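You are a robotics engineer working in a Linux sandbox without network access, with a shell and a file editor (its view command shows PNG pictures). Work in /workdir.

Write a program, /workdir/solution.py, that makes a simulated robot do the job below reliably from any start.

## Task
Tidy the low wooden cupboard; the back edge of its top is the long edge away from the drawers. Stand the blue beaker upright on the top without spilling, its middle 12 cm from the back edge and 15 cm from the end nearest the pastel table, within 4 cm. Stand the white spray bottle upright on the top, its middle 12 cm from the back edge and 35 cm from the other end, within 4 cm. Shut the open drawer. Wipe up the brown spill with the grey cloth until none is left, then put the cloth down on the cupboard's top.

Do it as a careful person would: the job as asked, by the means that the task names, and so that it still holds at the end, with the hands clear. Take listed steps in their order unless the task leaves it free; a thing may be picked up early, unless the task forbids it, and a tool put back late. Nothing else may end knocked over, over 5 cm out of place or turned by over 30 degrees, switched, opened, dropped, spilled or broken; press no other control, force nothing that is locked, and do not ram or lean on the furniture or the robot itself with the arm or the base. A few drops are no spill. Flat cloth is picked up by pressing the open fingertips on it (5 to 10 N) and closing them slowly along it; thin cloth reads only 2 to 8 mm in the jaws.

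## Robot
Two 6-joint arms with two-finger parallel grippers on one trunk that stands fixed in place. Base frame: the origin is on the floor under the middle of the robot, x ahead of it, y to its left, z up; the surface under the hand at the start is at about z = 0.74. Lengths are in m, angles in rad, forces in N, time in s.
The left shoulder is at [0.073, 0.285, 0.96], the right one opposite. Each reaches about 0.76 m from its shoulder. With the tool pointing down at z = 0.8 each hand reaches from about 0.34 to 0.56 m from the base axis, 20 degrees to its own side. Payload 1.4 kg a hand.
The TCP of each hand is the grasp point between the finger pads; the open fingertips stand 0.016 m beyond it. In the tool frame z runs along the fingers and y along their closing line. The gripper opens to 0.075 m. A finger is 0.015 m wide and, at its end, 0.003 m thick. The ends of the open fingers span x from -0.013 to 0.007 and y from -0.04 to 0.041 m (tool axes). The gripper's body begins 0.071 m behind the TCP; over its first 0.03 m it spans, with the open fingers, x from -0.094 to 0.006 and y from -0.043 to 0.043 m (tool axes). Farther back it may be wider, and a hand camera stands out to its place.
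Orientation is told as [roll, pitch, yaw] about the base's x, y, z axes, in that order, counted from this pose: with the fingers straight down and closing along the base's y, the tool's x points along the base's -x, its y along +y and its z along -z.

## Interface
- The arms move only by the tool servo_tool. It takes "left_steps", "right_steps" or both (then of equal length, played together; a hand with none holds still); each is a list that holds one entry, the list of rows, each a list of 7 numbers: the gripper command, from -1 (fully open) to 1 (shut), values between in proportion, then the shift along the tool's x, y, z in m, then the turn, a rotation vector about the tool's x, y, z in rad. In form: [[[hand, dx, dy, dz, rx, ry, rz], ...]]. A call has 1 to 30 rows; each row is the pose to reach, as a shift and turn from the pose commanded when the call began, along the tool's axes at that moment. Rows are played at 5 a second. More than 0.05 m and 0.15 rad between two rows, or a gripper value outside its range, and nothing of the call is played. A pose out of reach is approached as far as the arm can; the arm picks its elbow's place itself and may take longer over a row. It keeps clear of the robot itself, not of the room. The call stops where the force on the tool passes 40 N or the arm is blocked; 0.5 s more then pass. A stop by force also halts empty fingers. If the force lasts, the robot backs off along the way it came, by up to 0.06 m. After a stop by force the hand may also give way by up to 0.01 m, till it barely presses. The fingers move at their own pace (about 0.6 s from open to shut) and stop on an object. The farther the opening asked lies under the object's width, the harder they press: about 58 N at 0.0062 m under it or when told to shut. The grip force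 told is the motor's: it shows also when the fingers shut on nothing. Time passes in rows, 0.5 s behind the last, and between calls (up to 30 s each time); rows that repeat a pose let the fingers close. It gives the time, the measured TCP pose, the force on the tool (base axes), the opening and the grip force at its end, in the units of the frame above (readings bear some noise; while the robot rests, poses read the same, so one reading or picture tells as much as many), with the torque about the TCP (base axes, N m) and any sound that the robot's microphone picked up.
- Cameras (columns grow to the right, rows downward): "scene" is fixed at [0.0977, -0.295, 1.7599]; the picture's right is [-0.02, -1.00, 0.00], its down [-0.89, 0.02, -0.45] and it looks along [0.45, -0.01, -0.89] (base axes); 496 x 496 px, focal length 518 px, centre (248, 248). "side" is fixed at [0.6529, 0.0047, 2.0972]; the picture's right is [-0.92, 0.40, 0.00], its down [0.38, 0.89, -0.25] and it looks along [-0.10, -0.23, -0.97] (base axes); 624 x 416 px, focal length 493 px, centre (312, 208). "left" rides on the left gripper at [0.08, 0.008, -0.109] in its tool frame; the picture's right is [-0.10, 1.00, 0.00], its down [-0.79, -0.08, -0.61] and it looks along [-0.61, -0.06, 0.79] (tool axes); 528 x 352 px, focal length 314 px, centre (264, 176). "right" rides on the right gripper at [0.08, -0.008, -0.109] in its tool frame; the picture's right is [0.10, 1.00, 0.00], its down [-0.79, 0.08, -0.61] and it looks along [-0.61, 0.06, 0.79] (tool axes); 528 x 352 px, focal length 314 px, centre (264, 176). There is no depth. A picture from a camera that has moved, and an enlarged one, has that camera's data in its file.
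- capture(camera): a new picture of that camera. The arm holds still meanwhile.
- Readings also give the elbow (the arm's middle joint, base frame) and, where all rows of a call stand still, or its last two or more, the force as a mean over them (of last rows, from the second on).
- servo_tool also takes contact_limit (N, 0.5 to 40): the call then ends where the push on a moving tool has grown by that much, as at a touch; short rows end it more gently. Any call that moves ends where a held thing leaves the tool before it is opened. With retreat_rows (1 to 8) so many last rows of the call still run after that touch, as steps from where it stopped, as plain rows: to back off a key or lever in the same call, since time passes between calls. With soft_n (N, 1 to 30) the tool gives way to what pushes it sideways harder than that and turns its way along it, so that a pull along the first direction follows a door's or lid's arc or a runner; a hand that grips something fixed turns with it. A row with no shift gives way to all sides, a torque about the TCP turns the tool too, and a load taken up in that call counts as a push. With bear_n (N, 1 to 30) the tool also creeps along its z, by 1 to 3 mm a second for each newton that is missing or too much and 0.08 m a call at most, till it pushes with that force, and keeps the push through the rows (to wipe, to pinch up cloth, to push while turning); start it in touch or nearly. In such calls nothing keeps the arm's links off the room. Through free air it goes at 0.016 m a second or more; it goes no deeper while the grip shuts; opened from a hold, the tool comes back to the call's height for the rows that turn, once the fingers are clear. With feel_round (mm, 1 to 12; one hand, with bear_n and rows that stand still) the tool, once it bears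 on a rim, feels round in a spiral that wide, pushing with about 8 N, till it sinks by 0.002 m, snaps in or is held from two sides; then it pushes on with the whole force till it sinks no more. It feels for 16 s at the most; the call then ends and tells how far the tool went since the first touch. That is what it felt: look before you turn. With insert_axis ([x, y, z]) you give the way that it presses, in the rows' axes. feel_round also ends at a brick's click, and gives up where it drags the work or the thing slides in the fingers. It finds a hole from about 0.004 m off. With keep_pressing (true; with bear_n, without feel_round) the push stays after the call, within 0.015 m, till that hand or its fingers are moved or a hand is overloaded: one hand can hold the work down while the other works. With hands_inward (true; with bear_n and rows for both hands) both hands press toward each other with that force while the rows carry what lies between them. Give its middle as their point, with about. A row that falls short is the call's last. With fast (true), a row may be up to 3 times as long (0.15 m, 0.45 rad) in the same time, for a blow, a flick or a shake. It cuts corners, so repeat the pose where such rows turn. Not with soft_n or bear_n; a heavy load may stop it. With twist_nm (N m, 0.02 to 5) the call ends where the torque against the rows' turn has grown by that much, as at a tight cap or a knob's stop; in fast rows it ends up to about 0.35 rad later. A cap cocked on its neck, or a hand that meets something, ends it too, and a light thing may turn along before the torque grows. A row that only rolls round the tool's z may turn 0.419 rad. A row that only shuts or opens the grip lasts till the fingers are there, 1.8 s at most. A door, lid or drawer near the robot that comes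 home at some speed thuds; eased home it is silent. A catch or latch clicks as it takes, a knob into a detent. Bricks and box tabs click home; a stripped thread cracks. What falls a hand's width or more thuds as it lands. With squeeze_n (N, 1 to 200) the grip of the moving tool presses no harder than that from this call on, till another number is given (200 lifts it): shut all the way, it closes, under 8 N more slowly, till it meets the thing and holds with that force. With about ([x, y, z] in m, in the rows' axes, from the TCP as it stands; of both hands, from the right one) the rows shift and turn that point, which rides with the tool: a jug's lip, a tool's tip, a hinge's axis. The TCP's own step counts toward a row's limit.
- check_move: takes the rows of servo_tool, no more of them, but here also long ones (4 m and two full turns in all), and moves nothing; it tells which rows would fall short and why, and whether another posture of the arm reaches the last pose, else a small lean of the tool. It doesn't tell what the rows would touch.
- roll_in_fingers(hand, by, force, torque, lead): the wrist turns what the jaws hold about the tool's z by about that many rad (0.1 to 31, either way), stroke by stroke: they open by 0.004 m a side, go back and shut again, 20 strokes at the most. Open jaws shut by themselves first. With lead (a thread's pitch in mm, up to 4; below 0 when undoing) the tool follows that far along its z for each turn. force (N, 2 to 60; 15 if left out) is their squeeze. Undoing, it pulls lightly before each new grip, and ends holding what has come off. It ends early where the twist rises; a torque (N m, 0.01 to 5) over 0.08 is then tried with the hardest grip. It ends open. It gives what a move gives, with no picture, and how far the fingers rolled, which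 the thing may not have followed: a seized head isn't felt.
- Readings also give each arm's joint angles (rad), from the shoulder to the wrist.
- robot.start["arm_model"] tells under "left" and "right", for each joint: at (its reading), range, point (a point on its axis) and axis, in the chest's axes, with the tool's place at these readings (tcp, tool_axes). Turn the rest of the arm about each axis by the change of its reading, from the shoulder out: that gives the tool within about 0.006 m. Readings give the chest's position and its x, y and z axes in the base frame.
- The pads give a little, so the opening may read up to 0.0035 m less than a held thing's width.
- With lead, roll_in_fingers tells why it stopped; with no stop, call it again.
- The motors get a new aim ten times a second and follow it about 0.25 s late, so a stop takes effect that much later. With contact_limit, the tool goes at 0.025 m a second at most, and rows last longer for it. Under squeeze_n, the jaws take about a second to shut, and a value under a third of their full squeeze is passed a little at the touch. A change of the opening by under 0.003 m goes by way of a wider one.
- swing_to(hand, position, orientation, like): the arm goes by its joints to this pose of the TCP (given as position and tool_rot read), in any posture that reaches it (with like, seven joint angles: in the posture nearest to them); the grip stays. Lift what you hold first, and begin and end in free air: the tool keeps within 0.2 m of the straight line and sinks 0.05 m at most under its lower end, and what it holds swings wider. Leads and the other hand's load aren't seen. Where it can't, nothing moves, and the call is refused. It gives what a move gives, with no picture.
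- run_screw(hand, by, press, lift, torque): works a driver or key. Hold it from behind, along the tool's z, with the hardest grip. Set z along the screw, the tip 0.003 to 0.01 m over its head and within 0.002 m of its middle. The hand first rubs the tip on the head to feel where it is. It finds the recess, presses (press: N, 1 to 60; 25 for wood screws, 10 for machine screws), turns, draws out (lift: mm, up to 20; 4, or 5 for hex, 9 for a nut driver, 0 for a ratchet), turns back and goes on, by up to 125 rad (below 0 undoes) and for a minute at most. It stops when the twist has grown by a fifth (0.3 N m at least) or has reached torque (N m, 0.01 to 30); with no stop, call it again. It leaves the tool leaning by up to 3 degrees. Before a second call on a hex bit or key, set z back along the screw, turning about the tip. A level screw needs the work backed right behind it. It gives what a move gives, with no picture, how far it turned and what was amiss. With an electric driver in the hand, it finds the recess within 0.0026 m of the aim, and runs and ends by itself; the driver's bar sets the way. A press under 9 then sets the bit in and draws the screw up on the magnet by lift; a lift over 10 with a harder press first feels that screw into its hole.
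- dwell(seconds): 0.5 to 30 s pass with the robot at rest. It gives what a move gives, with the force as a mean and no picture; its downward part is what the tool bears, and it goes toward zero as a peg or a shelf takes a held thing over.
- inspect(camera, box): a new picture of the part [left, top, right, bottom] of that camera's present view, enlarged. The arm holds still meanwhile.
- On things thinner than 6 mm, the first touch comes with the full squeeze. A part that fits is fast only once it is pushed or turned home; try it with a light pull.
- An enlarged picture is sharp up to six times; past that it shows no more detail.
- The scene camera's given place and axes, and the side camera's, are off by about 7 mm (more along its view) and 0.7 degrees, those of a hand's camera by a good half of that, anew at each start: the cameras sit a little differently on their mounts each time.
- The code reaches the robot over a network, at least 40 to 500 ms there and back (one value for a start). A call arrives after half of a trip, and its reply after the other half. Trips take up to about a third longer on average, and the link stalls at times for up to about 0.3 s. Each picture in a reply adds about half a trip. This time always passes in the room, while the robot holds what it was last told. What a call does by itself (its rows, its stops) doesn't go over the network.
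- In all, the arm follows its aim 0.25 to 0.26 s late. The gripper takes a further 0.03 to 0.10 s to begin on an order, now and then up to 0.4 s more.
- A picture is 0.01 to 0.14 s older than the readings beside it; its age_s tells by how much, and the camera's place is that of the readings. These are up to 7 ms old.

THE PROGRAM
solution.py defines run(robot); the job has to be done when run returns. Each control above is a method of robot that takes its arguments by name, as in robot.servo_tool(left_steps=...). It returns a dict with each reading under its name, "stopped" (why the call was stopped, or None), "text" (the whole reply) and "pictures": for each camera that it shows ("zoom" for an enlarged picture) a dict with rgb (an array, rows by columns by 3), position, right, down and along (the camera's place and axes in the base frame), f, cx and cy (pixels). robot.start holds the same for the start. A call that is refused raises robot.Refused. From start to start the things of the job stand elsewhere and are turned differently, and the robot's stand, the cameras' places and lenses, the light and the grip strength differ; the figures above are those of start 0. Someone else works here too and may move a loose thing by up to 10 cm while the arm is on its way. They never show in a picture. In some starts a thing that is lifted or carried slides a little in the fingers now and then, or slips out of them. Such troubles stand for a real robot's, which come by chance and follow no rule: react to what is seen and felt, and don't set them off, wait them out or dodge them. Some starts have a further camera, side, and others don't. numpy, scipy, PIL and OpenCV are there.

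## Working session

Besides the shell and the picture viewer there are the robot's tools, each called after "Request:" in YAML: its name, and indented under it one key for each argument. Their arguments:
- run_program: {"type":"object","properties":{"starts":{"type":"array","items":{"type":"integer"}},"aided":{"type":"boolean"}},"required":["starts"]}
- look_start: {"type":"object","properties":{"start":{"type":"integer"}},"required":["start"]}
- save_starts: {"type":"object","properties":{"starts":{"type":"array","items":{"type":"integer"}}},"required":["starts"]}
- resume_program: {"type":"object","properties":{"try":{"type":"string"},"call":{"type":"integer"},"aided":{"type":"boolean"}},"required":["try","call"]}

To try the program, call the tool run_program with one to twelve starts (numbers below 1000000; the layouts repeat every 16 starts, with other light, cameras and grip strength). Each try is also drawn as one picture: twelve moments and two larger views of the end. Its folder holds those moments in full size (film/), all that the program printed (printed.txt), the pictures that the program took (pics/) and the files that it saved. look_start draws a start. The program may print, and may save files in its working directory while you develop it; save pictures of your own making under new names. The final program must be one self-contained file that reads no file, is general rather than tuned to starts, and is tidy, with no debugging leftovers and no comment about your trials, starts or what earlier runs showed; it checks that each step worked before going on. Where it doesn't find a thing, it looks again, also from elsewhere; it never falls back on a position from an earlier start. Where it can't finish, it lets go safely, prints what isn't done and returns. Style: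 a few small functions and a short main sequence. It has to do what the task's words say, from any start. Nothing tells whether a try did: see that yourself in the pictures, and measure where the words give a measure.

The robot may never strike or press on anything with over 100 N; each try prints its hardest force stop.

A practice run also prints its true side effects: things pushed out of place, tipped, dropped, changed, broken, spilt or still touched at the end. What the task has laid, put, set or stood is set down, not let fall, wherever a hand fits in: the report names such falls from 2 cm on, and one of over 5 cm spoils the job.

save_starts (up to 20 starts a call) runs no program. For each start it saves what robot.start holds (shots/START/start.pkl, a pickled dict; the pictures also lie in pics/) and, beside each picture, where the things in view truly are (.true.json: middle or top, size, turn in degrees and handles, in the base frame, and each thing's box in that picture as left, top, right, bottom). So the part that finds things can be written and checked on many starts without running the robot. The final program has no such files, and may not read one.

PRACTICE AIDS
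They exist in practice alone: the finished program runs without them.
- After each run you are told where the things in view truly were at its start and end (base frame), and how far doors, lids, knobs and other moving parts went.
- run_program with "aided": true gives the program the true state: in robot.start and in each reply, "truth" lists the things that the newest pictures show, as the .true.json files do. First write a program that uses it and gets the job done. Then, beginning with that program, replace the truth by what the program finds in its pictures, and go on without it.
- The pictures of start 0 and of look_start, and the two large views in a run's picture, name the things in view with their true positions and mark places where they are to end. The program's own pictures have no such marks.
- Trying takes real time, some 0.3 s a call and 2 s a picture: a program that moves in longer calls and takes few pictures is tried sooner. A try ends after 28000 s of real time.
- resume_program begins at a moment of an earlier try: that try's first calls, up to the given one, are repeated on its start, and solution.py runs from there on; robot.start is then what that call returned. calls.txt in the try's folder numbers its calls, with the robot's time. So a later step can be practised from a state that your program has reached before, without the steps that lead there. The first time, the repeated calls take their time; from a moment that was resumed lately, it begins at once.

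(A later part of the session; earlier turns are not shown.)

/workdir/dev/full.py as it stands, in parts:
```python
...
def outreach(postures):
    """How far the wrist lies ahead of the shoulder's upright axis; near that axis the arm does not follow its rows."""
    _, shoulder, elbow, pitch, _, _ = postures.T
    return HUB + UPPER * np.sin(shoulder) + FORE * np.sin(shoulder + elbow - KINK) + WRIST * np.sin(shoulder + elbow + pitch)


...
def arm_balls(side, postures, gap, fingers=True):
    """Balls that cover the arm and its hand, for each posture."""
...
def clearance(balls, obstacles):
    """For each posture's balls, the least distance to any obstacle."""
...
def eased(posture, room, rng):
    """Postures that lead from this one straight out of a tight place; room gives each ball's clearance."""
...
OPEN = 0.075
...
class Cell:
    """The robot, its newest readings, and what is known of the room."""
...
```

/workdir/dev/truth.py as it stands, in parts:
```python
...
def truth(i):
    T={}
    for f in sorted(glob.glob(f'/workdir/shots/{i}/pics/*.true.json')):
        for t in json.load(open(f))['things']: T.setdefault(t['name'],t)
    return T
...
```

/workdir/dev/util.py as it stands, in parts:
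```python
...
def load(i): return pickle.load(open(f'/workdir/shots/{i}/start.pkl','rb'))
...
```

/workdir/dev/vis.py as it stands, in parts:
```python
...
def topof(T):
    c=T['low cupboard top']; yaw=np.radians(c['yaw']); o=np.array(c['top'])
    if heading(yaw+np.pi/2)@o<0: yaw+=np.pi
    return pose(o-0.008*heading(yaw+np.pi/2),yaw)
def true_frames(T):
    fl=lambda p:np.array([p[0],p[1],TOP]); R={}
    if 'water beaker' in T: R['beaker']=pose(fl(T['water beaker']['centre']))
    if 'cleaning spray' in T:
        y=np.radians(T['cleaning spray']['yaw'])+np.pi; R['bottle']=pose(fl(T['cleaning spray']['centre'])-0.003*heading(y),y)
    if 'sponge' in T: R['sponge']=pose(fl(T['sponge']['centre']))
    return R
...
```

```bash
cd /workdir/dev; cat p5_steps.py
```

```text
# ---------------------------------------------------------------- standing the beaker and the bottle

def rim_pinch(frame, yaw, tilt, wall, _):
    """Tool poses that pinch the beaker's left or right wall at the rim, and how good they are."""
    depth = np.minimum(0.024, 0.05 / np.tan(tilt))
    tip = np.column_stack([np.minimum(0.031 * tilt - 0.018, 0.011), np.copysign(0.043, wall), 0.13 - depth, np.ones(len(yaw))])
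    tips = (pose(frame[:3, 3], yaw) @ tip[..., None])[:, :3, 0]
    return tip_at(tips, yaw, tilt), -0.02 * (tilt - 0.45) ** 2


def shoulder_grip(frame, yaw, tilt, depth, height):
    """Level tool poses that grip the bottle under its head, and how good they are: its flat sides hold best."""
    turn = yaw - bearing(frame[:3, 0])
    long, wide = (np.interp(height, BODY[:, 0], BODY[:, k]) for k in (1, 2))
    half = np.hypot(long * np.sin(turn), wide * np.cos(turn))
    tangent = np.abs((long ** 2 - wide ** 2) * np.sin(turn) * np.cos(turn)) / half
    tools = tip_at(frame[:3, 3] + depth[:, None] * heading(yaw) + height[:, None] * UP, yaw, tilt)
    x, y, z = (place(np.linalg.inv(tools) @ frame, np.vstack([TRIGGER, HEEL])) - TIP).transpose(2, 0, 1)
    head = np.max([half[:, None] - np.abs(y), z, (1.05 * z - x - 0.015) / 1.45], 0).min(1)
    margins, askew = np.minimum([OPEN / 2 - half, depth - tangent, head], 0.014), np.sin(turn) ** 2
    return tools, 2 * margins.min(0) + margins.mean(0) - 0.03 * askew - 0.05 * askew ** 2 - 0.1 * (tilt - 1.62) ** 2


# low and high bound what poses takes after the yaw; far, near and away are the hand's stand-offs (see backed).
Grasp = namedtuple('Grasp', 'poses low high height weight gaps release far near away goal')
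GRASPS = {'beaker': Grasp(rim_pinch, low=(0.1, -1, 0), high=(1.35, 1, 0), height=0.12, weight=4.5,
                          gaps=(0.0015, 0.027), release=OPEN,
                          far=(0, 0.13), near=(0.025, 0.04), away=(0.07, 0), goal=(END - 0.15, BACK - 0.12, 0)),
          'bottle': Grasp(shoulder_grip, low=(1.45, 0.006, 0.135), high=(1.8, 0.02, 0.166), height=0.16, weight=10.0,
                          gaps=(0.022, 0.062), release=0.024,
                          far=(0, 0.135), near=(0, 0.075), away=(0, 0.08, 0.2), goal=(0.35 - END, BACK - 0.12, 0))}
Carry = namedtuple('Carry', 'value arm choice way')
LIFT = 0.025


def backed(tools, up, back, dip=0.0):
    """Poses raised and drawn back; dipping the fingers spares the wrist."""
    return shifted(tools, up * UP - back * tools[..., :3, 2]) @ tool_pose((0, 0, 0), 0.0, np.pi - dip)


def detour(cell, name, shift):
    """The shift half way along a carry that keeps a thing clear of the others."""
    for bow in (0, 0.04, -0.04, 0.08, -0.08):
        half = shift / 2 + bow * cell.top[:3, 1]
        line = cell.things[name][:3, 3] + np.vstack([np.linspace(0 * half, half, 8), np.linspace(half, shift, 8)])
        if clearance(np.column_stack([line + LIFT * UP, np.full(16, 0.055)]), cell.boxes(name)) > 0:
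            return half
    return shift / 2


def plan_carry(arm, name, frame, like=None):
    """The best way to look at a thing, take it, carry it to its goal and leave it."""
    cell, grasp, side, start = arm.cell, GRASPS[name], arm.side, frame[:3, 3]
    shift = place(cell.top, grasp.goal) - cell.things[name][:3, 3]
    half, obstacles = detour(cell, name, shift), arm.obstacles(name)
    first, last = bearing(start - SHOULDER[side]), bearing(start + shift - SHOULDER[side])
    axis = start - arm.offset / 2             # the thing truly stands between where scene and hand show it

    def ways(p):
        take, quality = grasp.poses(frame, first + p[:, 0], *p[:, 3:].T)
        turn, short = last + p[:, 1] - first - p[:, 0], p[:, 2:3] * heading(last)
        over, leave = (pose(axis + by - part * short, part * turn) @ shifted(take, -axis)
                       for by, part in ((half, 0.5), (shift, 1)))
        way = [backed(take, *grasp.far), backed(take, *grasp.near), take,
               *shifted(np.array([take, over, leave]), LIFT * UP), leave, backed(leave, *grasp.away)]
        return np.stack(way, 1), quality

    def value(p):
        way, quality = ways(p)
        postures = inverse(side, way[:, 3:6])
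        loaded = slack(postures + give(side, postures, (grasp.weight + 1) * UP)).reshape(len(p), -1).min(1)
        elbow = postures[:, 2].reshape(len(p), -1).min(1)
        return (np.minimum(way_room(side, way, OPEN, obstacles), 0.03) + quality - 0.3 * np.maximum(0.03 - loaded, 0)
                - 0.15 * np.maximum(0.85 - elbow, 0) ** 2 - 0.01 * (p[:, :2] ** 2).sum(1) - 20 * p[:, 2] ** 2)

    low, high = np.array([(-0.9, -0.9, 0, *grasp.low), (0.9, 0.9, 0.015, *grasp.high)])
    if like is not None:
        low, high = np.clip([like - 0.2 * (high - low), like + 0.2 * (high - low)], low, high)
    worth, choice = best(value, low, high, cell.rng, 250, 10)
    way = ways(choice[None])[0]  #DBG
    say('plan', name, side, round(worth, 4), choice, 'turn', round(np.degrees(first + choice[0] - bearing(frame[:3, 0])) % 360), 'room', way_room(side, way, OPEN, obstacles), 'elbow', inverse(side, way)[:, 2].round(2))  #DBG
    return Carry(worth, arm, choice, ways(choice[None])[0][0])


def feasible(*plans):
    plan = max(plans, key=lambda each: each.value)
    if plan.value < -0.3:
        raise Trouble('out of reach')
    return plan


def approach(cell, name):
    """Bring the better hand close to a thing, till its camera shows it where expected; the plan from there on."""
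    plan = feasible(*(plan_carry(arm, name, shifted(cell.things[name], arm.offset)) for arm in cell.arms))
    arm = plan.arm
    arm.travel(inverse(arm.side, plan.way[0])[0])
    for look in range(4):
        expected, far = shifted(cell.things[name], arm.offset), plan.way[0]
        frame = sight(arm, name, 0.025 if look else 0.055)
        if apart(frame, expected) > 0.065:
            break
        plan = feasible(plan_carry(arm, name, frame, plan.choice))
        if look and apart(frame, expected) < 0.015:
            return plan
        arm.move(far, plan.way[0])
        arm.settle(plan.way[1])
    raise Trouble(f'the {name} has been moved')


def check_hold(arm, name, least, most):
    if not least < arm.reading('finger_gap') < most:
        raise Trouble(f'the {name} is not in the fingers')


def carry(arm, name, way):
    """Lift, carry and set down in one call: the loaded arm hangs so far under its aim that at a halt it counts as blocked."""
    taken, lifted, halfway, over, goal = way
    bear, gaps = GRASPS[name].weight * UP, GRASPS[name].gaps
    check_hold(arm, name, *gaps)
    arm.stroke(taken, (lifted, bear, 6), (halfway, bear, 8), (over, bear, 8), (goal, 0 * UP, 8))
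    check_hold(arm, name, *gaps)


def let_go(arm, name, planned):
    """Open the fingers and draw back to the planned height; if the thing has slipped out, rise instead and look for it."""
    grasp = GRASPS[name]
    arm.relax()
    gap, away = arm.reading('finger_gap'), backed(arm.tool, *grasp.away)
    arm.grip(min(gap + grasp.release, OPEN))
    if gap > grasp.gaps[0]:
        arm.move(shifted(away, (planned - away)[2, 3] * UP), step=0.012)
    else:
        arm.move(shifted(away, 0.04 * UP), step=0.012)
        spot(arm.cell, arm.cell.picture('scene'), name)


def stand(cell, name):
    """Carry a thing low over the top to its goal."""
    plan = approach(cell, name)
    arm = plan.arm
    arm.settle(plan.way[1])
    arm.settle(plan.way[2], step=0.012)
    cell.picture(arm.side)  #DBG
    held = np.linalg.inv(arm.tool) @ cell.things[name]
    try:
        arm.grip(0)
        carry(arm, name, plan.way[2:-1])
    finally:
        cell.picture(arm.side); cell.picture('scene')  #DBG
        carried = arm.tool @ held
        cell.things[name] = pose((*carried[:2, 3], TOP), bearing(carried[:3, 0]))
        let_go(arm, name, plan.way[-1])


def stands(cell, name, within):
    frame = find(cell, name, partial(spot, name=name))
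    say('OFF', name, local(cell.top, frame[:3, 3]) - GRASPS[name].goal)  #DBG
    return apart(frame, cell.top @ pose(GRASPS[name].goal)) < within


# ---------------------------------------------------------------- shutting the drawer

Push = namedtuple('Push', 'value arm way')


def plan_push(arm, span):
    """The best way for the shut fingers to push the drawer home, at a point within this span of its front."""
    cell, side, inward = arm.cell, arm.side, arm.cell.top[:3, 1]
    top = shifted(cell.top, arm.offset / 2 - 0.007 * cell.pushes * UP)
    gaps = cell.drawer * np.array([1, 1, 0.5, 0]) + [0.06, 0, 0, 0]

    def ways(p):
        tools = []
        for gap in gaps:
            yaw, tilt, roll = (p[:, 5:] + gap / gaps[0] * (p[:, 2:5] - p[:, 5:])).T
            tip = place(top, np.column_stack([p[:, 0], np.full(len(p), FRONT - gap), p[:, 1] - TOP]))
            tool = tool_pose(tip, bearing(inward) + yaw, tilt, roll)
            tools.append(shifted(tool, -TIP[2] * tool[:, :3, 2]))
        return np.stack(tools, 1)

    def value(p):
        way = ways(p)
        room = np.min([way_room(side, way[:, k:k + 1], 0, furniture(top, min(gap, cell.drawer)), fingers=False)
                       for k, gap in enumerate(gaps)], 0)
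        postures = inverse(side, way[:, 1:])
        loaded = postures + give(side, postures, 22 * inward)
        bend = np.linalg.norm(forward(side, loaded)[0][:, :3, 2] - way[:, 1:, :3, 2].reshape(-1, 3), axis=1)
        flaws = (0.1 * np.maximum(0.8 - postures[:, 2], 0) ** 2 + 0.2 * np.maximum(-slack(loaded), 0)
                 + 0.2 * np.maximum(0.1 - slack(postures), 0) + 0.1 * np.maximum(bend - 0.3, 0)
                 + 0.03 * ramp(hardness(side, postures, inward), 1100, 3000))
        return (np.minimum(room, 0.03) - 2 * cramped(side, way, 0, TRUNK, 0.02) - flaws.reshape(len(p), -1).max(1)
                - 0.15 * (p[:, 1] - 0.44) - 0.004 * ((p[:, 2:5] - p[:, 5:]) ** 2).sum(1))

    low, high = (span[0], 0.42, *(-1.2, 0, -2.5) * 2), (span[1], 0.46, *(1.2, 1.5, 2.5) * 2)
    worth, choice = best(value, low, high, cell.rng, 400, 16)
    q = inverse(side, ways(choice[None])); say('plan push', side, round(worth, 4), choice, 'hard', hardness(side, q, inward).round(), 'elbow', q[:, 2].round(2), 'slack', slack(q).round(2), 'bend', np.linalg.norm(forward(side, q + give(side, q, 22 * inward))[0][:, :3, 2] - forward(side, q)[0][:, :3, 2], axis=1).round(2), 'trunk', way_room(side, ways(choice[None]), 0, TRUNK).round(3), 'room', [way_room(side, ways(choice[None])[:, k:k + 1], 0, furniture(top, min(gap, cell.drawer)), fingers=False).round(3)[0].item() for k, gap in enumerate(gaps)])  #DBG
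    return Push(worth, arm, ways(choice[None])[0])


def shut_drawer(cell):
    plan = feasible(*(plan_push(arm, span) for arm in cell.arms for span in ((-0.36, 0), (0, 0.36))))
    arm, inward = plan.arm, cell.top[:3, 1]
    arm.travel(inverse(arm.side, plan.way[0])[0], 0)
    arm.settle(plan.way[0])
    cell.pushes += 1
    try:
        cell.latched = arm.press(through(*plan.way, shifted(plan.way[-1], 0.04 * inward)), inward, 28)
    finally:
        arm.relax()
        arm.move(*[tool for tool in plan.way[:0:-1] if (arm.tool - tool)[:3, 3] @ inward > 0.01], plan.way[0])


def drawer_is_shut(cell):
    """Whether the catch has clicked and the drawer does not show as open."""
    if cell.pushes:
        share, unseen = (0.3, 0) if cell.latched else (0.18, 0.02)
        cell.drawer = drawer_gap(cell.picture('scene'), cell.top, share) or unseen
    else:
        cell.drawer = find(cell, 'open drawer', lambda _, picture: drawer_gap(picture, cell.top))
    return not cell.drawer


# ---------------------------------------------------------------- wiping

Wipe = namedtuple('Wipe', 'value arm pinch rest rub')


def see_cloth(cell, picture):
    """How far each point of FLAT lies inside the cloth, if the picture shows it."""
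    depth = cloth_depth(open_view(cell, picture))
    say('cloth', depth.max(), FLAT[np.unravel_index(depth.argmax(), depth.shape)])  #DBG
    if depth.max() > 0.025:
        return depth


def see_spill(cell, picture):
    """Which points of FLAT the spill covers, if the picture shows it."""
    count, labels, sizes, _ = cv2.connectedComponentsWithStats(np.uint8(puddle(open_view(cell, picture))))
    if count > 1:
        return labels == 1 + sizes[1:, cv2.CC_STAT_AREA].argmax()


def wood_at(cell, points):
    """How much these points of the top look like bare wood now."""
    picture = cell.picture('scene')
    return sample(picture, colours(picture)['wood'], place(cell.top, points[::4, None]))


def plan_wipe(arm, middle, radius, corners):
    """The best tool poses to pinch the cloth near its middle, to put it back, and to rub between the corners."""
    cell, side = arm.cell, arm.side
    obstacles, standing = arm.obstacles(), arm.as_read(cell.boxes('sponge'))
    spots, corners = (place(cell.top, points) + arm.offset / 2 for points in ([middle, cell.cloth_place], corners))

    def ways(p):
        holds = [(at + p[:, :1] * heading(p[:, 1]), bearing(at - SHOULDER[side]) + p[:, 2], p[:, 3]) for at in spots]
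        rubs = [(corner, bearing(corners.mean(0) - SHOULDER[side]) + p[:, 4], p[:, 5]) for corner in corners]
        midways = [[(one + other) / 2 for one, other in zip(hold, rubs[0])] for hold in holds]
        return np.stack([tip_at(*stop) for stop in holds + rubs + midways], 1)

    def value(p):
        way = ways(p)
        stations = np.concatenate([shifted(way[:, :2], 0.07 * UP), shifted(way, 0.02 * UP)], 1)
        crowding = (cramped(side, stations, OPEN, obstacles, 0.015) + 2 * cramped(side, way, OPEN, TRUNK, 0.035)
                    + 0.7 * cramped(side, way, OPEN, standing, 0.07))
        postures = inverse(side, way)
        flaws = (0.05 * np.maximum(0.9 - postures[:, 2], 0) ** 2
                 + 0.3 * np.maximum(0.03 - slack(postures + give(side, postures, -9 * UP)), 0))
        return (-crowding - flaws.reshape(len(p), -1).max(1)
                - (p[:, 2:] - (0, 0.15, 0, 0.15)) ** 2 @ (0.004, 0.02, 0.004, 0.02) - p[:, 0] ** 2)

    worth, choice = best(value, (0, -4, -1.7, 0, -1.7, -0.2), (max(radius - 0.055, 0), 4, 1.7, 1.1, 1.7, 1), cell.rng, 250, 10)
    say('plan wipe', side, round(worth, 4), choice, 'trunk', way_room(side, ways(choice[None]).reshape(-1, 1, 4, 4), OPEN, TRUNK).min().round(3), 'standing', way_room(side, ways(choice[None]).reshape(-1, 1, 4, 4), OPEN, standing).round(3), 'slack', slack(inverse(side, ways(choice[None]))).round(2), 'elbow', inverse(side, ways(choice[None]))[:, 2].round(2))  #DBG
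    return Wipe(worth, arm, *ways(choice[None])[0, :3])


def touch_down(arm, tool, force):
    """Go down onto the top near this pose and press on it; the pose reached."""
    arm.settle(shifted(tool, 0.035 * UP), 0.006)
    arm.press(between(shifted(tool, 0.035 * UP), shifted(tool, -0.05 * UP)), -UP, force)
    return shifted(tool, (arm.tool - tool)[2, 3] * UP)


def pinch_cloth(arm, tool):
    """Press the open fingertips on the cloth and close them slowly along it; the pose in which they did."""
    tool = touch_down(arm, tool, 3)
    arm.stroke(tool, (tool, -8 * UP, 4), (tool, -8 * UP, 22), (tool, 0 * UP, 3), force=-4 * UP,
               gaps=np.interp(np.arange(29), (6, 22), (OPEN, 0)))
    arm.grip(0)
    return tool


def raster(corners):
    """Points that zigzag over the rectangle of these corners, first one way and then the other."""
    points = []
    for first, second, third, fourth in (corners, corners[[2, 1, 0, 3]]):
        lanes = int(np.linalg.norm(fourth - first) / 0.03) + 2
        for lane, ends in enumerate(zip(np.linspace(first, fourth, lanes), np.linspace(second, third, lanes))):
            points += ends[::-1] if lane % 2 else ends
    return np.array(points)


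def reach_cloth(cell, corners):
    """Bring the better hand over the cloth; the plan from there on."""
    depth = find(cell, 'cloth', see_cloth)
    middle = FLAT[depth > 0.9 * depth.max()].mean(0)
    if cell.cloth_place is None:
        away = middle - corners.mean(0)
        cell.cloth_place = np.clip(corners.mean(0) + away * max(0.26 / np.linalg.norm(away), 1),
                                   (0.15 - END, FRONT + 0.14, 0), (END - 0.15, BACK - 0.14, 0))
    plan = feasible(*(plan_wipe(arm, middle, depth.max(), corners) for arm in cell.arms))
    before = wood_at(cell, FLAT[depth > 0.02])
    plan.arm.travel(inverse(plan.arm.side, shifted(plan.pinch, 0.07 * UP))[0])
    bared = wood_at(cell, FLAT[depth > 0.02]) - before > 0.7
    say('bare', bared.mean())  #DBG
    if bared.mean() > 0.1:
        raise Trouble('the cloth has been moved')
    return plan


def wipe(cell):
    """Rub the cloth over all that is left of the spill, and put it back."""
    middle, half = (cell.stains.min(0) + cell.stains.max(0)) / 2, np.maximum(np.ptp(cell.stains, axis=0) / 2 + 0.02, 0.03)
    corners = middle + half * np.array([(-1, -1, 0), (1, -1, 0), (1, 1, 0), (-1, 1, 0)])
    plan = reach_cloth(cell, corners)
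    arm, high = plan.arm, 0.05 * UP
    try:
        level = (pinch_cloth(arm, plan.pinch) - plan.pinch)[2, 3] * UP
        check_hold(arm, 'cloth', 0.0015, OPEN)
        arm.move(shifted(arm.tool, high), shifted(plan.rub, level + high))
        rub = touch_down(arm, shifted(plan.rub, level), 0)
        for point in raster(corners)[1:]:
            check_hold(arm, 'cloth', 0.0015, OPEN)
            arm.rub(shifted(rub, cell.top[:3, :3] @ (point - corners[0])), 5)
        arm.relax()
        arm.move(shifted(arm.tool, high), *shifted(np.array([plan.rub, plan.rest]), level + high))
        arm.settle(shifted(plan.rest, level + 0.012 * UP), 0.006, 0.01)
    finally:
        arm.relax()
        arm.grip(OPEN)
        arm.move(shifted(arm.tool, 0.07 * UP))


def is_clean(cell):
    """Whether bare wood shows where the spill was, and the cloth lies on the top."""
    if cell.spill is None:
        cell.spill = find(cell, 'spill', see_spill)
        cell.stains = FLAT[cell.spill]
        return False
    view = flat_view(close_up(cell, place(cell.top, FLAT[grown(cell.spill, 0.09)])), cell.top, cell.boxes())
    cell.stains = FLAT[stains(view) & grown(cell.spill, 0.03) | (cloth_depth(view) > 0) & cell.spill]
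    say('stains', len(cell.stains), cell.stains.mean(0) if len(cell.stains) else '')  #DBG
    return not len(cell.stains) and find(cell, 'cloth', see_cloth).any()


# ---------------------------------------------------------------- the job

def placing(name, within):
    return f'stand the {name} at its place', partial(stands, name=name, within=within), partial(stand, name=name)


# A step is (title, check, action); at the end the standing things are checked once more.
STEPS = (placing('beaker', 0.027), placing('bottle', 0.027),
         ('shut the drawer', drawer_is_shut, shut_drawer),
         ('wipe up the spill and put the cloth down', is_clean, wipe),
         placing('beaker', 0.035), placing('bottle', 0.035))


def achieve(cell, check, action=None, tries=6):
    """Act until a look with both arms out of the way shows the step done."""
    for left in range(tries, -1, -1):
        try:
            park(cell)
            if check(cell):
                return True
            if left:
                spot_all(cell, cell.picture('scene'))
                action(cell)
        except (Trouble, cell.robot.Refused) as trouble:
            print('Trouble:', trouble)
            say('TROUBLE', trouble)  #DBG
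        finally:  #DBG
            dump()  #DBG
    return False


def run(robot):
    cell = Cell(robot)
    survey(cell, robot.start['pictures']['scene'])
    if not achieve(cell, sees_cupboard, tries=0):
        print('Not done: the whole job')
        return
    done = {}
    for title, check, action in STEPS:
        say('STEP', title)  #DBG
        done[title] = achieve(cell, check, action)
    for title in done:
        print('Done:' if done[title] else 'Not done:', title)
```

```bash
cd /workdir/dev; cat t_leave.py; cat t_plan.py; ls ../runs | tail -12; grep -n -A40 'STEP shut' ../runs/055_start67/trace.txt | cut -c1-260 | head -70; cat build.sh; ls
```

```text
"""plan every travel of a whole job on the true layout, with noise; report route failures and times"""
import sys,time,os
exec(open('full.py').read()); exec(open('dbg.py').read())
from truth import truth
from util import load
src=open('vis.py').read(); exec(src[src.index('np.set_print'):])
say=lambda *a:None
class R: pass
def put(cell,side,q):
    s=1 if side=='right' else -1
    cell.reply[side+'_joint angles']=[s*q[0],q[1],0,q[2],q[3],np.pi/2-s*q[4],s*q[5]]
PATH=[]; CELLS=[0]
def play(s,p,*a): put(s.cell,s.side,p[-1]); PATH.append((s.side,p)); return True
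Arm.play=play
def timed(f,*a):
    t=time.time(); PATH.clear()
    try: f(*a)
    except Trouble as e: return 'FAIL %.0f'%(time.time()-t)
    t=time.time()-t; s,p=PATH[-1]; c=clearance(arm_balls(s,p,OPEN),CELLS[0].boxes()); g=np.linalg.norm(forward(s,p)[0][:,:3,3]-forward(s,p[0])[0][0,:3,3],axis=1)
    return '%.1fs/%d'%(t,sum(len(thinned(s,p,0.03)) for s,p in PATH))+('(%.0f)'%(1000*c[g>0.06].min()) if (g>0.06).any() else '')
def one(i):
    r=R(); r.start=dict(load(i)); T=truth(i); out=[]
    cell=Cell(r); rng=cell.rng=np.random.default_rng(i); cell.top=topof(T); cell.things=true_frames(T); cell.drawer=0.1
    CELLS[0]=cell; out.append(timed(park,cell))
    for n in GRASPS:
        plan=max((plan_carry(a,n,cell.things[n]) for a in cell.arms),key=lambda p:p.value); arm=plan.arm
        out.append(n+' to '+timed(arm.travel,inverse(arm.side,plan.way[0])[0])+' from')
        cell.things[n]=plan.way[-2]@np.linalg.inv(plan.way[2])@cell.things[n]
        for k in range(3):
            q=inverse(arm.side,shifted(plan.way[-1],rng.normal(0,0.007,3)-0.008*UP))[0]; put(cell,arm.side,q); arm.parked=False
            out.append(timed(park,cell)+'[%.2f %.3f]'%(slack(q),clearance(arm_balls(arm.side,q,OPEN),cell.boxes())[0]))
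    cell.cloth_place=np.array([-.278,-.085,0]); cell.drawer=0
    plan=max((plan_wipe(a,cell.cloth_place,0.11,np.array([(-.08,-.185,0),(.045,-.185,0),(.045,-.075,0),(-.08,-.075,0)])) for a in cell.arms),key=lambda p:p.value)
    out.append('wipe '+timed(plan.arm.travel,inverse(plan.arm.side,shifted(plan.pinch,0.07*UP))[0])); out.append(timed(park,cell))
    print(i,*out,flush=True)
from multiprocessing import Pool
with Pool(2) as p: p.map(one,list(map(int,sys.argv[1:])),1)
import sys,time,os
exec(open('full.py').read()); exec(open('dbg.py').read())
from truth import truth
from util import load
src=open('vis.py').read(); exec(src[src.index('np.set_print'):])
say=lambda *a:print('  ',*a) if (a[0].startswith('plan') and not any(isinstance(x,float) and x<-0.3 for x in a)) else None
class R: pass
what=sys.argv[1]
for i in map(int,sys.argv[2:]):
    r=R(); r.start=dict(load(i)); T=truth(i)
    for side,g in (('left',-1),('right',1)):
        q=(0,*FOLDED); r.start[side+'_joint angles']=[-1.2,q[1],0,q[2],q[3],np.pi/2,0]
    cell=Cell(r); cell.top=topof(T); cell.things=true_frames(T); cell.drawer=0.1; print(i); t=time.time()
    for n in GRASPS:
        if n in what: [plan_carry(a,n,cell.things[n]) for a in cell.arms]
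        cell.things[n]=shifted(cell.things[n],place(cell.top,GRASPS[n].goal)-cell.things[n][:3,3])
    if 'push' in what: [plan_push(a,s) for a in cell.arms for s in ((-0.36,0),(0,0.36))]
    cell.cloth_place=np.array([-.278,-.085,0]); cell.drawer=0
    for mid,rad in (((-.278,-.085,0),0.11),):
      if 'wipe' in what: [plan_wipe(a,np.array(mid),rad,np.array([(-.08,-.185,0),(.045,-.185,0),(.045,-.075,0),(-.08,-.075,0)])) for a in cell.arms]
    print('   t',round(time.time()-t,1))
053_start218
054_start218
055_start160
055_start186
055_start208
055_start211
055_start218
055_start224
055_start227
055_start234
055_start250
055_start67
92:STEP shut the drawer
93-PIC 21 scene []
94-drawer edge 0.5703041 0.106
95-PIC 22 scene []
96-spot beaker 0.45 [0.3093 0.1072 0.    ]
97-spot bottle 0.24 [-0.0951  0.1178 -0.    ]
98-spot sponge 0.35 [ 0.2992 -0.0373 -0.    ]
99-plan push left -0.0148 [-0.1551  0.46   -0.6372  0.9145  0.4771 -0.6771  0.9753  0.6198] hard [1248. 1357. 1493. 1670.] elbow [1.72 1.49 1.23 0.86] slack [0.27 0.24 0.18 0.05] bend [0.4  0.41 0.42 0.41] trunk [0.024] room [0.083, 0.03, 0.03, 0.019]
100-plan push left -0.0602 [ 0.      0.46   -1.0451  0.9634  0.8695 -1.0151  0.9151  1.057 ] hard [1055. 1221. 1407. 1625.] elbow [1.72 1.51 1.25 0.89] slack [0.2  0.17 0.13 0.06] bend [0.46 0.47 0.48 0.49] trunk [0.02] room [0.055, 0.0, 0.004, -0.022]
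101-plan push right -0.0088 [-0.1178  0.4597  1.2     0.3428 -0.1537  0.5624  0.7751 -0.8587] hard [171. 249. 409. 520.] elbow [0.82 1.02 1.02 0.84] slack [0.18 0.23 0.2  0.09] bend [0.42 0.41 0.4  0.36] trunk [0.02] room [0.057, 0.031, 0.013, 0.01]
102-plan push right 0.0162 [ 0.1788  0.4579 -0.3103  0.0026 -1.1284  0.026   0.91   -1.4956] hard [ 446.  401.  798. 1530.] elbow [2.04 1.94 1.82 1.7 ] slack [0.39 0.39 0.3  0.15] bend [0.37 0.36 0.32 0.24] trunk [0.02] room [0.036, 0.03, 0.035, 0.03]
103-    r 30 t 165.3 [0.4172, 0.1292, 0.7579] err [259. 267. 292.] F [-1.6, -2.3, 2.7] gap 0.0 q [ 0.83  0.93  1.89 -0.77  0.07  0.36] lag [  4. -25.  34. -12.  -7.  -7.]   
104-    r 24 t 171.1 [0.16, -0.1383, 0.4722] err [ 2. -0.  6.] F [-0.3, -0.6, 3.1] gap 0.0 q [ 0.85  1.59  2.06 -0.52  0.    0.79] lag [ -9. -22.  24.  -8.   4. -23.]   
105-    r 1 t 172.4 [0.16, -0.1381, 0.4722] err [ 2. -0.  6.] F [0.2, -0.3, 2.9] gap 0.0 q [ 0.85  1.59  2.06 -0.52  0.    0.79] lag [ -9. -22.  24.  -8.   6. -23.]   
106-    r 1 t 173.6 [0.158, -0.139, 0.467] err [-0. -1.  1.] F [0.0, -0.9, 3.2] gap 0.0 q [ 0.86  1.61  2.05 -0.51 -0.01  0.81] lag [ -7. -21.  26. -12.   2. -21.]   
107-    r 4 t 175.5 [0.1659, -0.1482, 0.4644] err [-2. -1. -1.] F [-0.9, -0.4, 0.7] gap 0.0 q [ 0.87  1.61  2.02 -0.45 -0.08  0.77] lag [ -4. -11.  18. -12.   6.  -4.]   
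108-    r 4 t 177.3 [0.1735, -0.1587, 0.4636] err [-3. -3. -2.] F [-0.1, 0.1, 0.4] gap 0.0 q [ 0.87  1.61  2.   -0.41 -0.15  0.72] lag [ -5.  -8.  22. -16.   2. -12.]   
109-    r 4 t 179.2 [0.1851, -0.1676, 0.4638] err [-1. -3. -2.] F [0.1, -0.2, 2.8] gap 0.0 q [ 0.87  1.61  1.97 -0.37 -0.23  0.67] lag [-11.  -9.  24. -20.   6. -12.]   
110-    r 4 t 181.0 [0.1932, -0.1713, 0.4641] err [-3.  3. -1.] F [-0.7, 0.0, 3.5] gap 0.0 q [ 0.88  1.61  1.95 -0.34 -0.28  0.62] lag [ -8. -17.  28. -28.  34. -13.]   
111-    r 3 t 182.7 [0.1942, -0.173, 0.464] err [-8.  7. -1.] F [-2.4, 2.6, 6.3] gap 0.0 q [ 0.9   1.61  1.93 -0.31 -0.3   0.6 ] lag [  3. -22.  28. -19.  54.  -2.]   
112-    r 3 t 184.3 [0.195, -0.1741, 0.4643] err [-9.  7. -1.] F [-5.6, 4.3, 6.7] gap 0.0 q [ 0.9   1.62  1.93 -0.3  -0.31  0.59] lag [ 12. -24.  25. -20. 105.   6.]   
113-    r 3 t 185.9 [0.1958, -0.1751, 0.4643] err [-9.  8. -0.] F [-10.0, 8.5, 8.5] gap 0.0 q [ 0.91  1.62  1.92 -0.29 -0.32  0.58] lag [ 24. -27.  23. -20. 153.  10.]   
114-    r 3 t 187.5 [0.1963, -0.1762, 0.4646] err [-10.   8.  -0.] F [-11.0, 9.2, 8.3] gap 0.0 q [ 0.91  1.62  1.92 -0.29 -0.33  0.56] lag [ 31. -29.  22. -26. 209.  14.]   
115-    r 2 t 189.1 [0.1988, -0.18, 0.4645] err [-7.  4. -0.] F [-12.1, 9.6, 8.3] gap 0.0 q [ 0.91  1.62  1.92 -0.29 -0.35  0.55] lag [ 38. -28.  20. -34. 234.  11.]   
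116-    r 2 t 190.6 [0.2012, -0.1827, 0.4646] err [-8.  4.  0.] F [-12.4, 9.9, 6.7] gap 0.0 q [ 0.91  1.63  1.91 -0.28 -0.38  0.54] lag [ 39. -29.  19. -30. 232.  15.]   
117-    r 3 t 192.3 [0.2097, -0.1909, 0.4645] err [-2. -1.  0.] F [-11.1, 11.5, 2.8] gap 0.0 q [ 0.91  1.64  1.9  -0.28 -0.44  0.51] lag [ 39. -23.  17. -51. 240.  14.]   
118-    r 4 t 194.1 [0.2145, -0.1955, 0.4643] err [-6.  2.  0.] F [-10.4, 9.5, 5.4] gap 0.0 q [ 0.91  1.65  1.88 -0.26 -0.48  0.5 ] lag [ 36. -34.  23. -44. 263.  39.]   
119-    r 3 t 196.0 [0.2212, -0.2022, 0.4641] err [-5.  1.  1.] F [-9.6, 7.8, 2.9] gap 0.0 q [ 0.91  1.67  1.86 -0.26 -0.53  0.46] lag [ 37. -34.  22. -46. 249.  32.]   
120-    r 3 t 197.6 [0.2292, -0.2103, 0.4635] err [-4. -0.  0.] F [-10.5, 9.6, 5.0] gap 0.0 q [ 0.91  1.7   1.83 -0.24 -0.6   0.43] lag [ 35. -30.  13. -33. 232.  37.]   
121-    r 3 t 199.2 [0.2367, -0.2184, 0.4629] err [-3. -1.  0.] F [-8.9, 8.3, 5.4] gap 0.0 q [ 0.91  1.72  1.81 -0.25 -0.67  0.38] lag [ 35. -30.  21. -46. 217.  26.]   
122-    r 3 t 200.9 [0.2447, -0.2261, 0.4624] err [-2. -1.  1.] F [-11.6, 9.9, 4.5] gap 0.0 q [ 0.91  1.76  1.78 -0.26 -0.73  0.34] lag [ 33. -27.  19. -45. 203.  26.]   
123-    r 3 t 202.5 [0.2533, -0.2347, 0.4613] err [-3. -1.  0.] F [-11.5, 9.6, 5.0] gap 0.0 q [ 0.91  1.8   1.75 -0.28 -0.81  0.28] lag [ 36. -25.  18. -41. 185.  26.]   
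124-    r 3 t 204.2 [0.2629, -0.2443, 0.4603] err [-2. -2.  0.] F [-9.2, 9.3, 2.4] gap 0.0 q [ 0.89  1.84  1.73 -0.34 -0.88  0.19] lag [ 28. -27.  32. -66. 176.   7.]   
125-    r 2 t 205.7 [0.2655, -0.2465, 0.4594] err [-8.  5. -0.] F [-20.5, 18.7, 10.9] gap 0.0 q [ 0.88  1.84  1.73 -0.38 -0.88  0.14] lag [ 57. -33.  35. -15. 194.  42.]   ['heard: click']
126-    r 2 t 207.2 [0.2631, -0.2449, 0.4569] err [-2.  2. -3.] F [-0.8, 0.9, 2.3] gap 0.0 q [ 0.88  1.84  1.74 -0.4  -0.87  0.16] lag [ -1. -16.  28. -29.  18.  -6.]   
127-    r 17 t 211.7 [0.1571, -0.1414, 0.4639] err [-1. -3. -2.] F [1.1, 0.1, -0.5] gap 0.0 q [ 0.86  1.62  2.04 -0.52 -0.01  0.82] lag [ -4.  -8.  19. -17.  -7. -19.]   
128-TROUBLE no free way for the arm
129-TROUBLE no free way for the arm
130-TROUBLE no free way for the arm
131-TROUBLE no free way for the arm
132-TROUBLE no free way for the arm
cd /workdir/dev
cat p1_model.py p2_arm.py p3_see.py p4_look.py p5_steps.py > full.py
if [ "$1" = final ]; then grep -v '#DBG' full.py | cat -s > /dev/null; python - <<'PY'
import re
s=''.join(l for l in open('full.py') if '#DBG' not in l)
s=re.sub(r'\n{4,}','\n\n\n',s)
open('../solution.py','w').write(s)
PY
else cat full.py dbg.py $1 > ../solution.py; fi
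a.txt
aid.py
audit.txt
b.txt
build.sh
cat.py
coll.py
core0.py
dbg.py
dr.py
e.py
ed.py
exp1.py
exp10.py
exp11.py
exp12.py
exp2.py
exp3.py
exp4.py
exp5.py
exp6.py
exp7.py
exp8.py
exp9.py
fake.py
feas.py
full.py
full_043.py
k1.py
k2.py
k3.py
keep.pkl
keep2.pkl
log.pkl
m1.png
m2.png
m3.png
mk16.py
mk_set.py
mk_z.py
mont.py
old2_p1.py
old2_p2.py
old2_p3.py
old2_p4.py
old3_p4.py
old3_p5.py
old4_p2.py
old4_p5.py
old5_p2.py
old5_p5.py
old6_p1.py
old6_p2.py
old6_p3.py
old6_p4.py
old6_p5.py
old7_p1_model.py
old7_p2_arm.py
old7_p3_see.py
old7_p4_look.py
old7_p5_steps.py
old_p1.py
old_p2.py
p1_model.py
p2_arm.py
p3_see.py
p4_look.py
p5_steps.py
pnp.py
rep.py
sh.py
sh2.py
showlog.py
sights.pkl
t_163.py
t_al.py
t_all.py
t_audit.py
t_audit2.py
t_b.py
t_bg.py
t_bot.py
t_bot2.py
t_bot3.py
t_c.py
t_col.py
t_col2.py
t_dr.py
t_dr2.py
t_dr3.py
t_ease.py
t_err.py
t_flat.py
t_fp.py
t_g.py
t_hand.py
t_hb.py
t_hc.py
t_hd.py
t_he.py
t_hit.py
t_hn.py
t_lag.py
t_leave.py
t_m.py
t_park.py
t_plan.py
t_push.py
t_push2.py
t_push3.py
t_push4.py
t_push5.py
t_rect.py
t_rest.py
t_route.py
t_s.py
t_set_top.py
t_settle.py
t_settle2.py
t_shape.py
t_short.py
t_slip.py
t_sp.py
t_spg.py
t_top.py
t_top2.py
t_top3.py
t_w.py
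t_whole.py
t_z.py
t_z2.py
t_z3.py
t_z4.py
truth.py
util.py
v.png
v1.py
v2.png
v2.py
v3.py
vis.py
x_dw.py
x_lane.py
x_noside.py
x_stuck.py
x_test.py
x_views.py
zooms.pkl
zs.py
```

```bash
cd /workdir/dev; export OMP_NUM_THREADS=1; cat dbg.py util.py; grep -n 'sight\|OFF\|top' ../runs/055_start67/trace.txt | head -20; sed -n 80,92p ../runs/055_start67/trace.txt | cut -c1-220; cat > t_67.py <<'EOF'
import sys,time,os
exec(open('full.py').read()); exec(open('dbg.py').read())
from truth import truth
from util import load
src=open('vis.py').read(); exec(src[src.index('np.set_print'):])
say=lambda *a:None
class R: pass
def put(cell,side,q):
    s=1 if side=='right' else -1
    cell.reply[side+'_joint angles']=[s*q[0],q[1],0,q[2],q[3],np.pi/2-s*q[4],s*q[5]]
i=3
r=R(); r.start=dict(load(i)); T=truth(i)
cell=Cell(r); cell.top=topof(T); cell.things=true_frames(T); cell.drawer=0.106
print(cell.top)
put(cell,'right',[0.86,1.62,2.04,-0.52,-0.01,0.82]); put(cell,'left',[-0.8,-0.75,1.99,0.76,0,0])
arm=cell.arms[1]
for off in ((0,0,0),(-0.02,0.02,0),(-0.03,0.03,0),(0.02,0.02,0.02)):
    arm.offset=np.array(off,float)
    obstacles=arm.obstacles()
    for gap in (0,OPEN):
        room=lambda p: clearance(arm_balls(arm.side,p,gap)[:,:,None],obstacles)
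        w=eased(arm.posture,room,cell.rng)
        print(off,gap,[round(float(clearance(arm_balls(arm.side,arm.posture,gap),[o])[0]),3) for o in obstacles],len(w),room(w[-1]).min(),w[-1],outreach(np.array([w[0],w[-1]])))
EOF
python t_67.py
```

```text
import pickle  #DBG
np.set_printoptions(precision=4, suppress=True, linewidth=250)  #DBG
LOG, MOVES, TRUE = [], [], {}  #DBG
def say(*a): print(*a, file=open('trace.txt', 'a'))  #DBG
def dump(): pickle.dump((LOG, MOVES), open('log.pkl', 'wb'))  #DBG
def note(cell, cam, pic, r):  #DBG
    tr = r.get('truth', [])  #DBG
    LOG.append((str(len(LOG)), cam, pic, {a.side: a.tool for a in cell.arms}, tr))  #DBG
    say('PIC', len(LOG) - 1, cam, [(t['name'][-6:], t['centre'], t.get('tilt'), t.get('now')) for t in tr if t['name'] in ('water beaker', 'cleaning spray', 'top low cupboard drawer', 'sponge', 'dusting rag')])  #DBG
import pickle,json,numpy as np,cv2
from truth import truth,frame
np.set_printoptions(precision=4,suppress=True,linewidth=200)
def load(i): return pickle.load(open(f'/workdir/shots/{i}/start.pkl','rb'))
def loadpic(f):
    p={k:(np.array(v) if isinstance(v,list) else v) for k,v in json.load(open(f[:-4]+'.json')).items()}
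    p['rgb']=cv2.imread(f)[:,:,::-1].copy(); return p
def proj(p,X):
    c=np.asarray(X,float)-p['position']; z=c@p['along']
    return np.stack([p['cx']+p['f']*(c@p['right'])/z,p['cy']+p['f']*(c@p['down'])/z],-1)
def ray(p,xy):
    xy=np.asarray(xy,float)
    return p['along']+((xy[...,0:1]-p['cx'])*p['right']+(xy[...,1:2]-p['cy'])*p['down'])/p['f']
def rect(p,o,a,b,ra,rb,res,grid=0.05):
    A=np.arange(ra[0],ra[1],res);B=np.arange(rb[1],rb[0],-res)
    X=np.array(o)+A[None,:,None]*np.array(a)+B[:,None,None]*np.array(b)
    m=(proj(p,X)-0.5).astype(np.float32)
    im=cv2.remap(np.ascontiguousarray(p['rgb'][:,:,::-1]),m[...,0],m[...,1],cv2.INTER_CUBIC)
    if grid:
        ov=im.copy()
        for g in np.arange(np.ceil(ra[0]/grid),ra[1]/grid):
            x=int(round((g*grid-ra[0])/res)); cv2.line(ov,(x,0),(x,im.shape[0]),(0,255,0),1)
            if g%2==0: cv2.putText(im,f'{g*grid:.2f}',(x-12,10),0,0.35,(0,255,255),1);cv2.putText(ov,f'{g*grid:.2f}',(x-12,10),0,0.35,(0,255,255),1)
        for g in np.arange(np.ceil(rb[0]/grid),rb[1]/grid):
            y=int(round((rb[1]-g*grid)/res)); cv2.line(ov,(0,y),(im.shape[1],y),(0,255,0),1)
            if g%2==0: cv2.putText(im,f'{g*grid:.2f}',(0,y+3),0,0.35,(0,255,255),1);cv2.putText(ov,f'{g*grid:.2f}',(0,y+3),0,0.35,(0,255,255),1)
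        im=cv2.addWeighted(im,0.75,ov,0.25,0)
    return im
def tile(ims,n):
    ims=list(ims)
    H=max(i.shape[0] for i in ims);W=max(i.shape[1] for i in ims)
    ims=[np.pad(i,((0,H-i.shape[0]),(0,W-i.shape[1]),(0,0))) for i in ims]
    while len(ims)%n: ims.append(ims[0]*0)
    return np.vstack([np.hstack(ims[k:k+n]) for k in range(0,len(ims),n)])
15:OFF beaker [-0.1611 -0.0081 -0.    ]
26:sight beaker 0.71 [-0.001   0.0135 -0.0029] [ 1.  -2.1  4.4] 
35:sight beaker 0.75 [ 0.0003 -0.0011  0.0018] [ 1.4 -1.8  3.9] 
49:OFF beaker [ 0.0092 -0.0077  0.    ]
53:OFF bottle [-0.0819  0.0488  0.    ]
64:sight bottle 0.42 [ 0.0007 -0.007  -0.0216] [ 3.5  5.1 -0.2] 
72:sight bottle 0.4 [ 0.0081 -0.0036  0.0071] [ 2.8  3.6 -0.7] 
91:OFF bottle [0.0048 0.0028 0.    ]
PIC 17 right []
    r 1 t 110.1 [0.8205, -0.2739, 0.887] err [0. 1. 3.] F [-1.0, 0.0, 0.1] gap 0.0439 q [ 0.08  1.45  0.7  -0.69 -0.19 -0.02] lag [  9. -29.  47. -22.  -7.  10.]   
    r 30 t 117.2 [0.7299, -0.2984, 0.887] err [ 2. -0.  3.] F [-3.7, 0.0, 5.2] gap 0.0416 q [-0.    1.06  1.55 -1.14  0.02  0.01] lag [  8. -23.  31.  -9. -10.  12.]   
PIC 18 right []
PIC 19 scene []
    r 1 t 120.0 [0.7312, -0.2981, 0.8874] err [1. 0. 0.] F [-8.7, 0.6, 3.7] gap 0.0416 q [-0.    1.07  1.54 -1.14  0.02  0.01] lag [ 10. -17.  34. -19. -13.   8.]   
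    r 1 t 121.5 [0.7324, -0.2981, 0.8888] err [2. 0. 2.] F [-4.6, -0.2, 3.5] gap 0.0657 q [-0.    1.07  1.53 -1.14  0.02  0.01] lag [ 10. -17.  27. -14. -13.   8.]   
    r 7 t 124.0 [0.6565, -0.297, 0.8673] err [ 5.  3. -9.] F [5.4, -0.7, -3.1] gap 0.0657 q [-0.    0.83  1.93 -1.09  0.03  0.01] lag [ 13.  16.  13. -29. -15.  10.]   
    r 21 t 130.1 [0.2708, -0.4452, 1.1491] err [ 1. -2.  2.] F [1.1, 3.6, -5.1] gap 0.0744 q [-0.6  -0.74  1.98  0.76 -0.01  0.  ] lag [  0.  15. -16.   6.  -5.   2.]   
PIC 20 scene []
spot bottle 0.24 [-0.0952  0.1178  0.    ]
OFF bottle [0.0048 0.0028 0.    ]
STEP shut the drawer
[[-0.707  0.707  0.     0.57 ]
 [-0.707 -0.707 -0.    -0.287]
 [-0.     0.     1.     0.74 ]
 [ 0.     0.     0.     1.   ]]
(0, 0, 0) 0 [0.371, 0.486, 0.277, 0.069, 0.06, 0.016, 0.104, 0.643, 0.739, 0.329, 0.021, 0.033, 0.177, 0.066] 20 0.030520927894360624 [ 0.759  1.486  2.135 -0.419  0.202  0.679] [0.215 0.219]
(0, 0, 0) 0.075 [0.371, 0.486, 0.277, 0.061, 0.06, 0.002, 0.092, 0.643, 0.731, 0.329, 0.021, 0.033, 0.177, 0.066] 20 0.029261717668957195 [ 0.746  1.447  2.174 -0.408  0.19   0.775] [0.215 0.217]
(-0.02, 0.02, 0) 0 [0.343, 0.459, 0.253, 0.04, 0.036, 0.002, 0.104, 0.643, 0.71, 0.329, 0.021, 0.033, 0.177, 0.066] 20 0.02235875304319159 [ 0.8    1.504  2.142 -0.436  0.226  0.733] [0.215 0.212]
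(-0.02, 0.02, 0) 0.075 [0.343, 0.459, 0.253, 0.033, 0.036, -0.017, 0.085, 0.643, 0.703, 0.329, 0.021, 0.033, 0.177, 0.066] 20 0.01968356122484774 [ 0.8    1.43   2.185 -0.396  0.166  0.799] [0.215 0.217]
(-0.03, 0.03, 0) 0 [0.329, 0.446, 0.241, 0.026, 0.025, -0.01, 0.104, 0.643, 0.696, 0.329, 0.021, 0.033, 0.177, 0.066] 20 0.01839047249979564 [ 0.835  1.515  2.132 -0.457  0.235  0.741] [0.215 0.214]
(-0.03, 0.03, 0) 0.075 [0.329, 0.446, 0.241, 0.019, 0.025, -0.023, 0.085, 0.643, 0.689, 0.329, 0.021, 0.033, 0.177, 0.066] 20 0.015537403138548928 [ 0.817  1.433  2.192 -0.403  0.163  0.819] [0.215 0.215]
(0.02, 0.02, 0.02) 0 [0.371, 0.495, 0.268, 0.069, 0.076, 0.007, 0.11, 0.671, 0.739, 0.301, 0.021, 0.033, 0.177, 0.066] 20 0.030471515618033507 [ 0.781  1.411  2.139 -0.442  0.163  0.664] [0.215 0.241]
(0.02, 0.02, 0.02) 0.075 [0.371, 0.495, 0.268, 0.061, 0.076, -0.015, 0.094, 0.671, 0.731, 0.301, 0.021, 0.033, 0.177, 0.066] 20 0.0226980171002104 [ 0.803  1.424  2.157 -0.435  0.174  0.775] [0.215 0.231]
```

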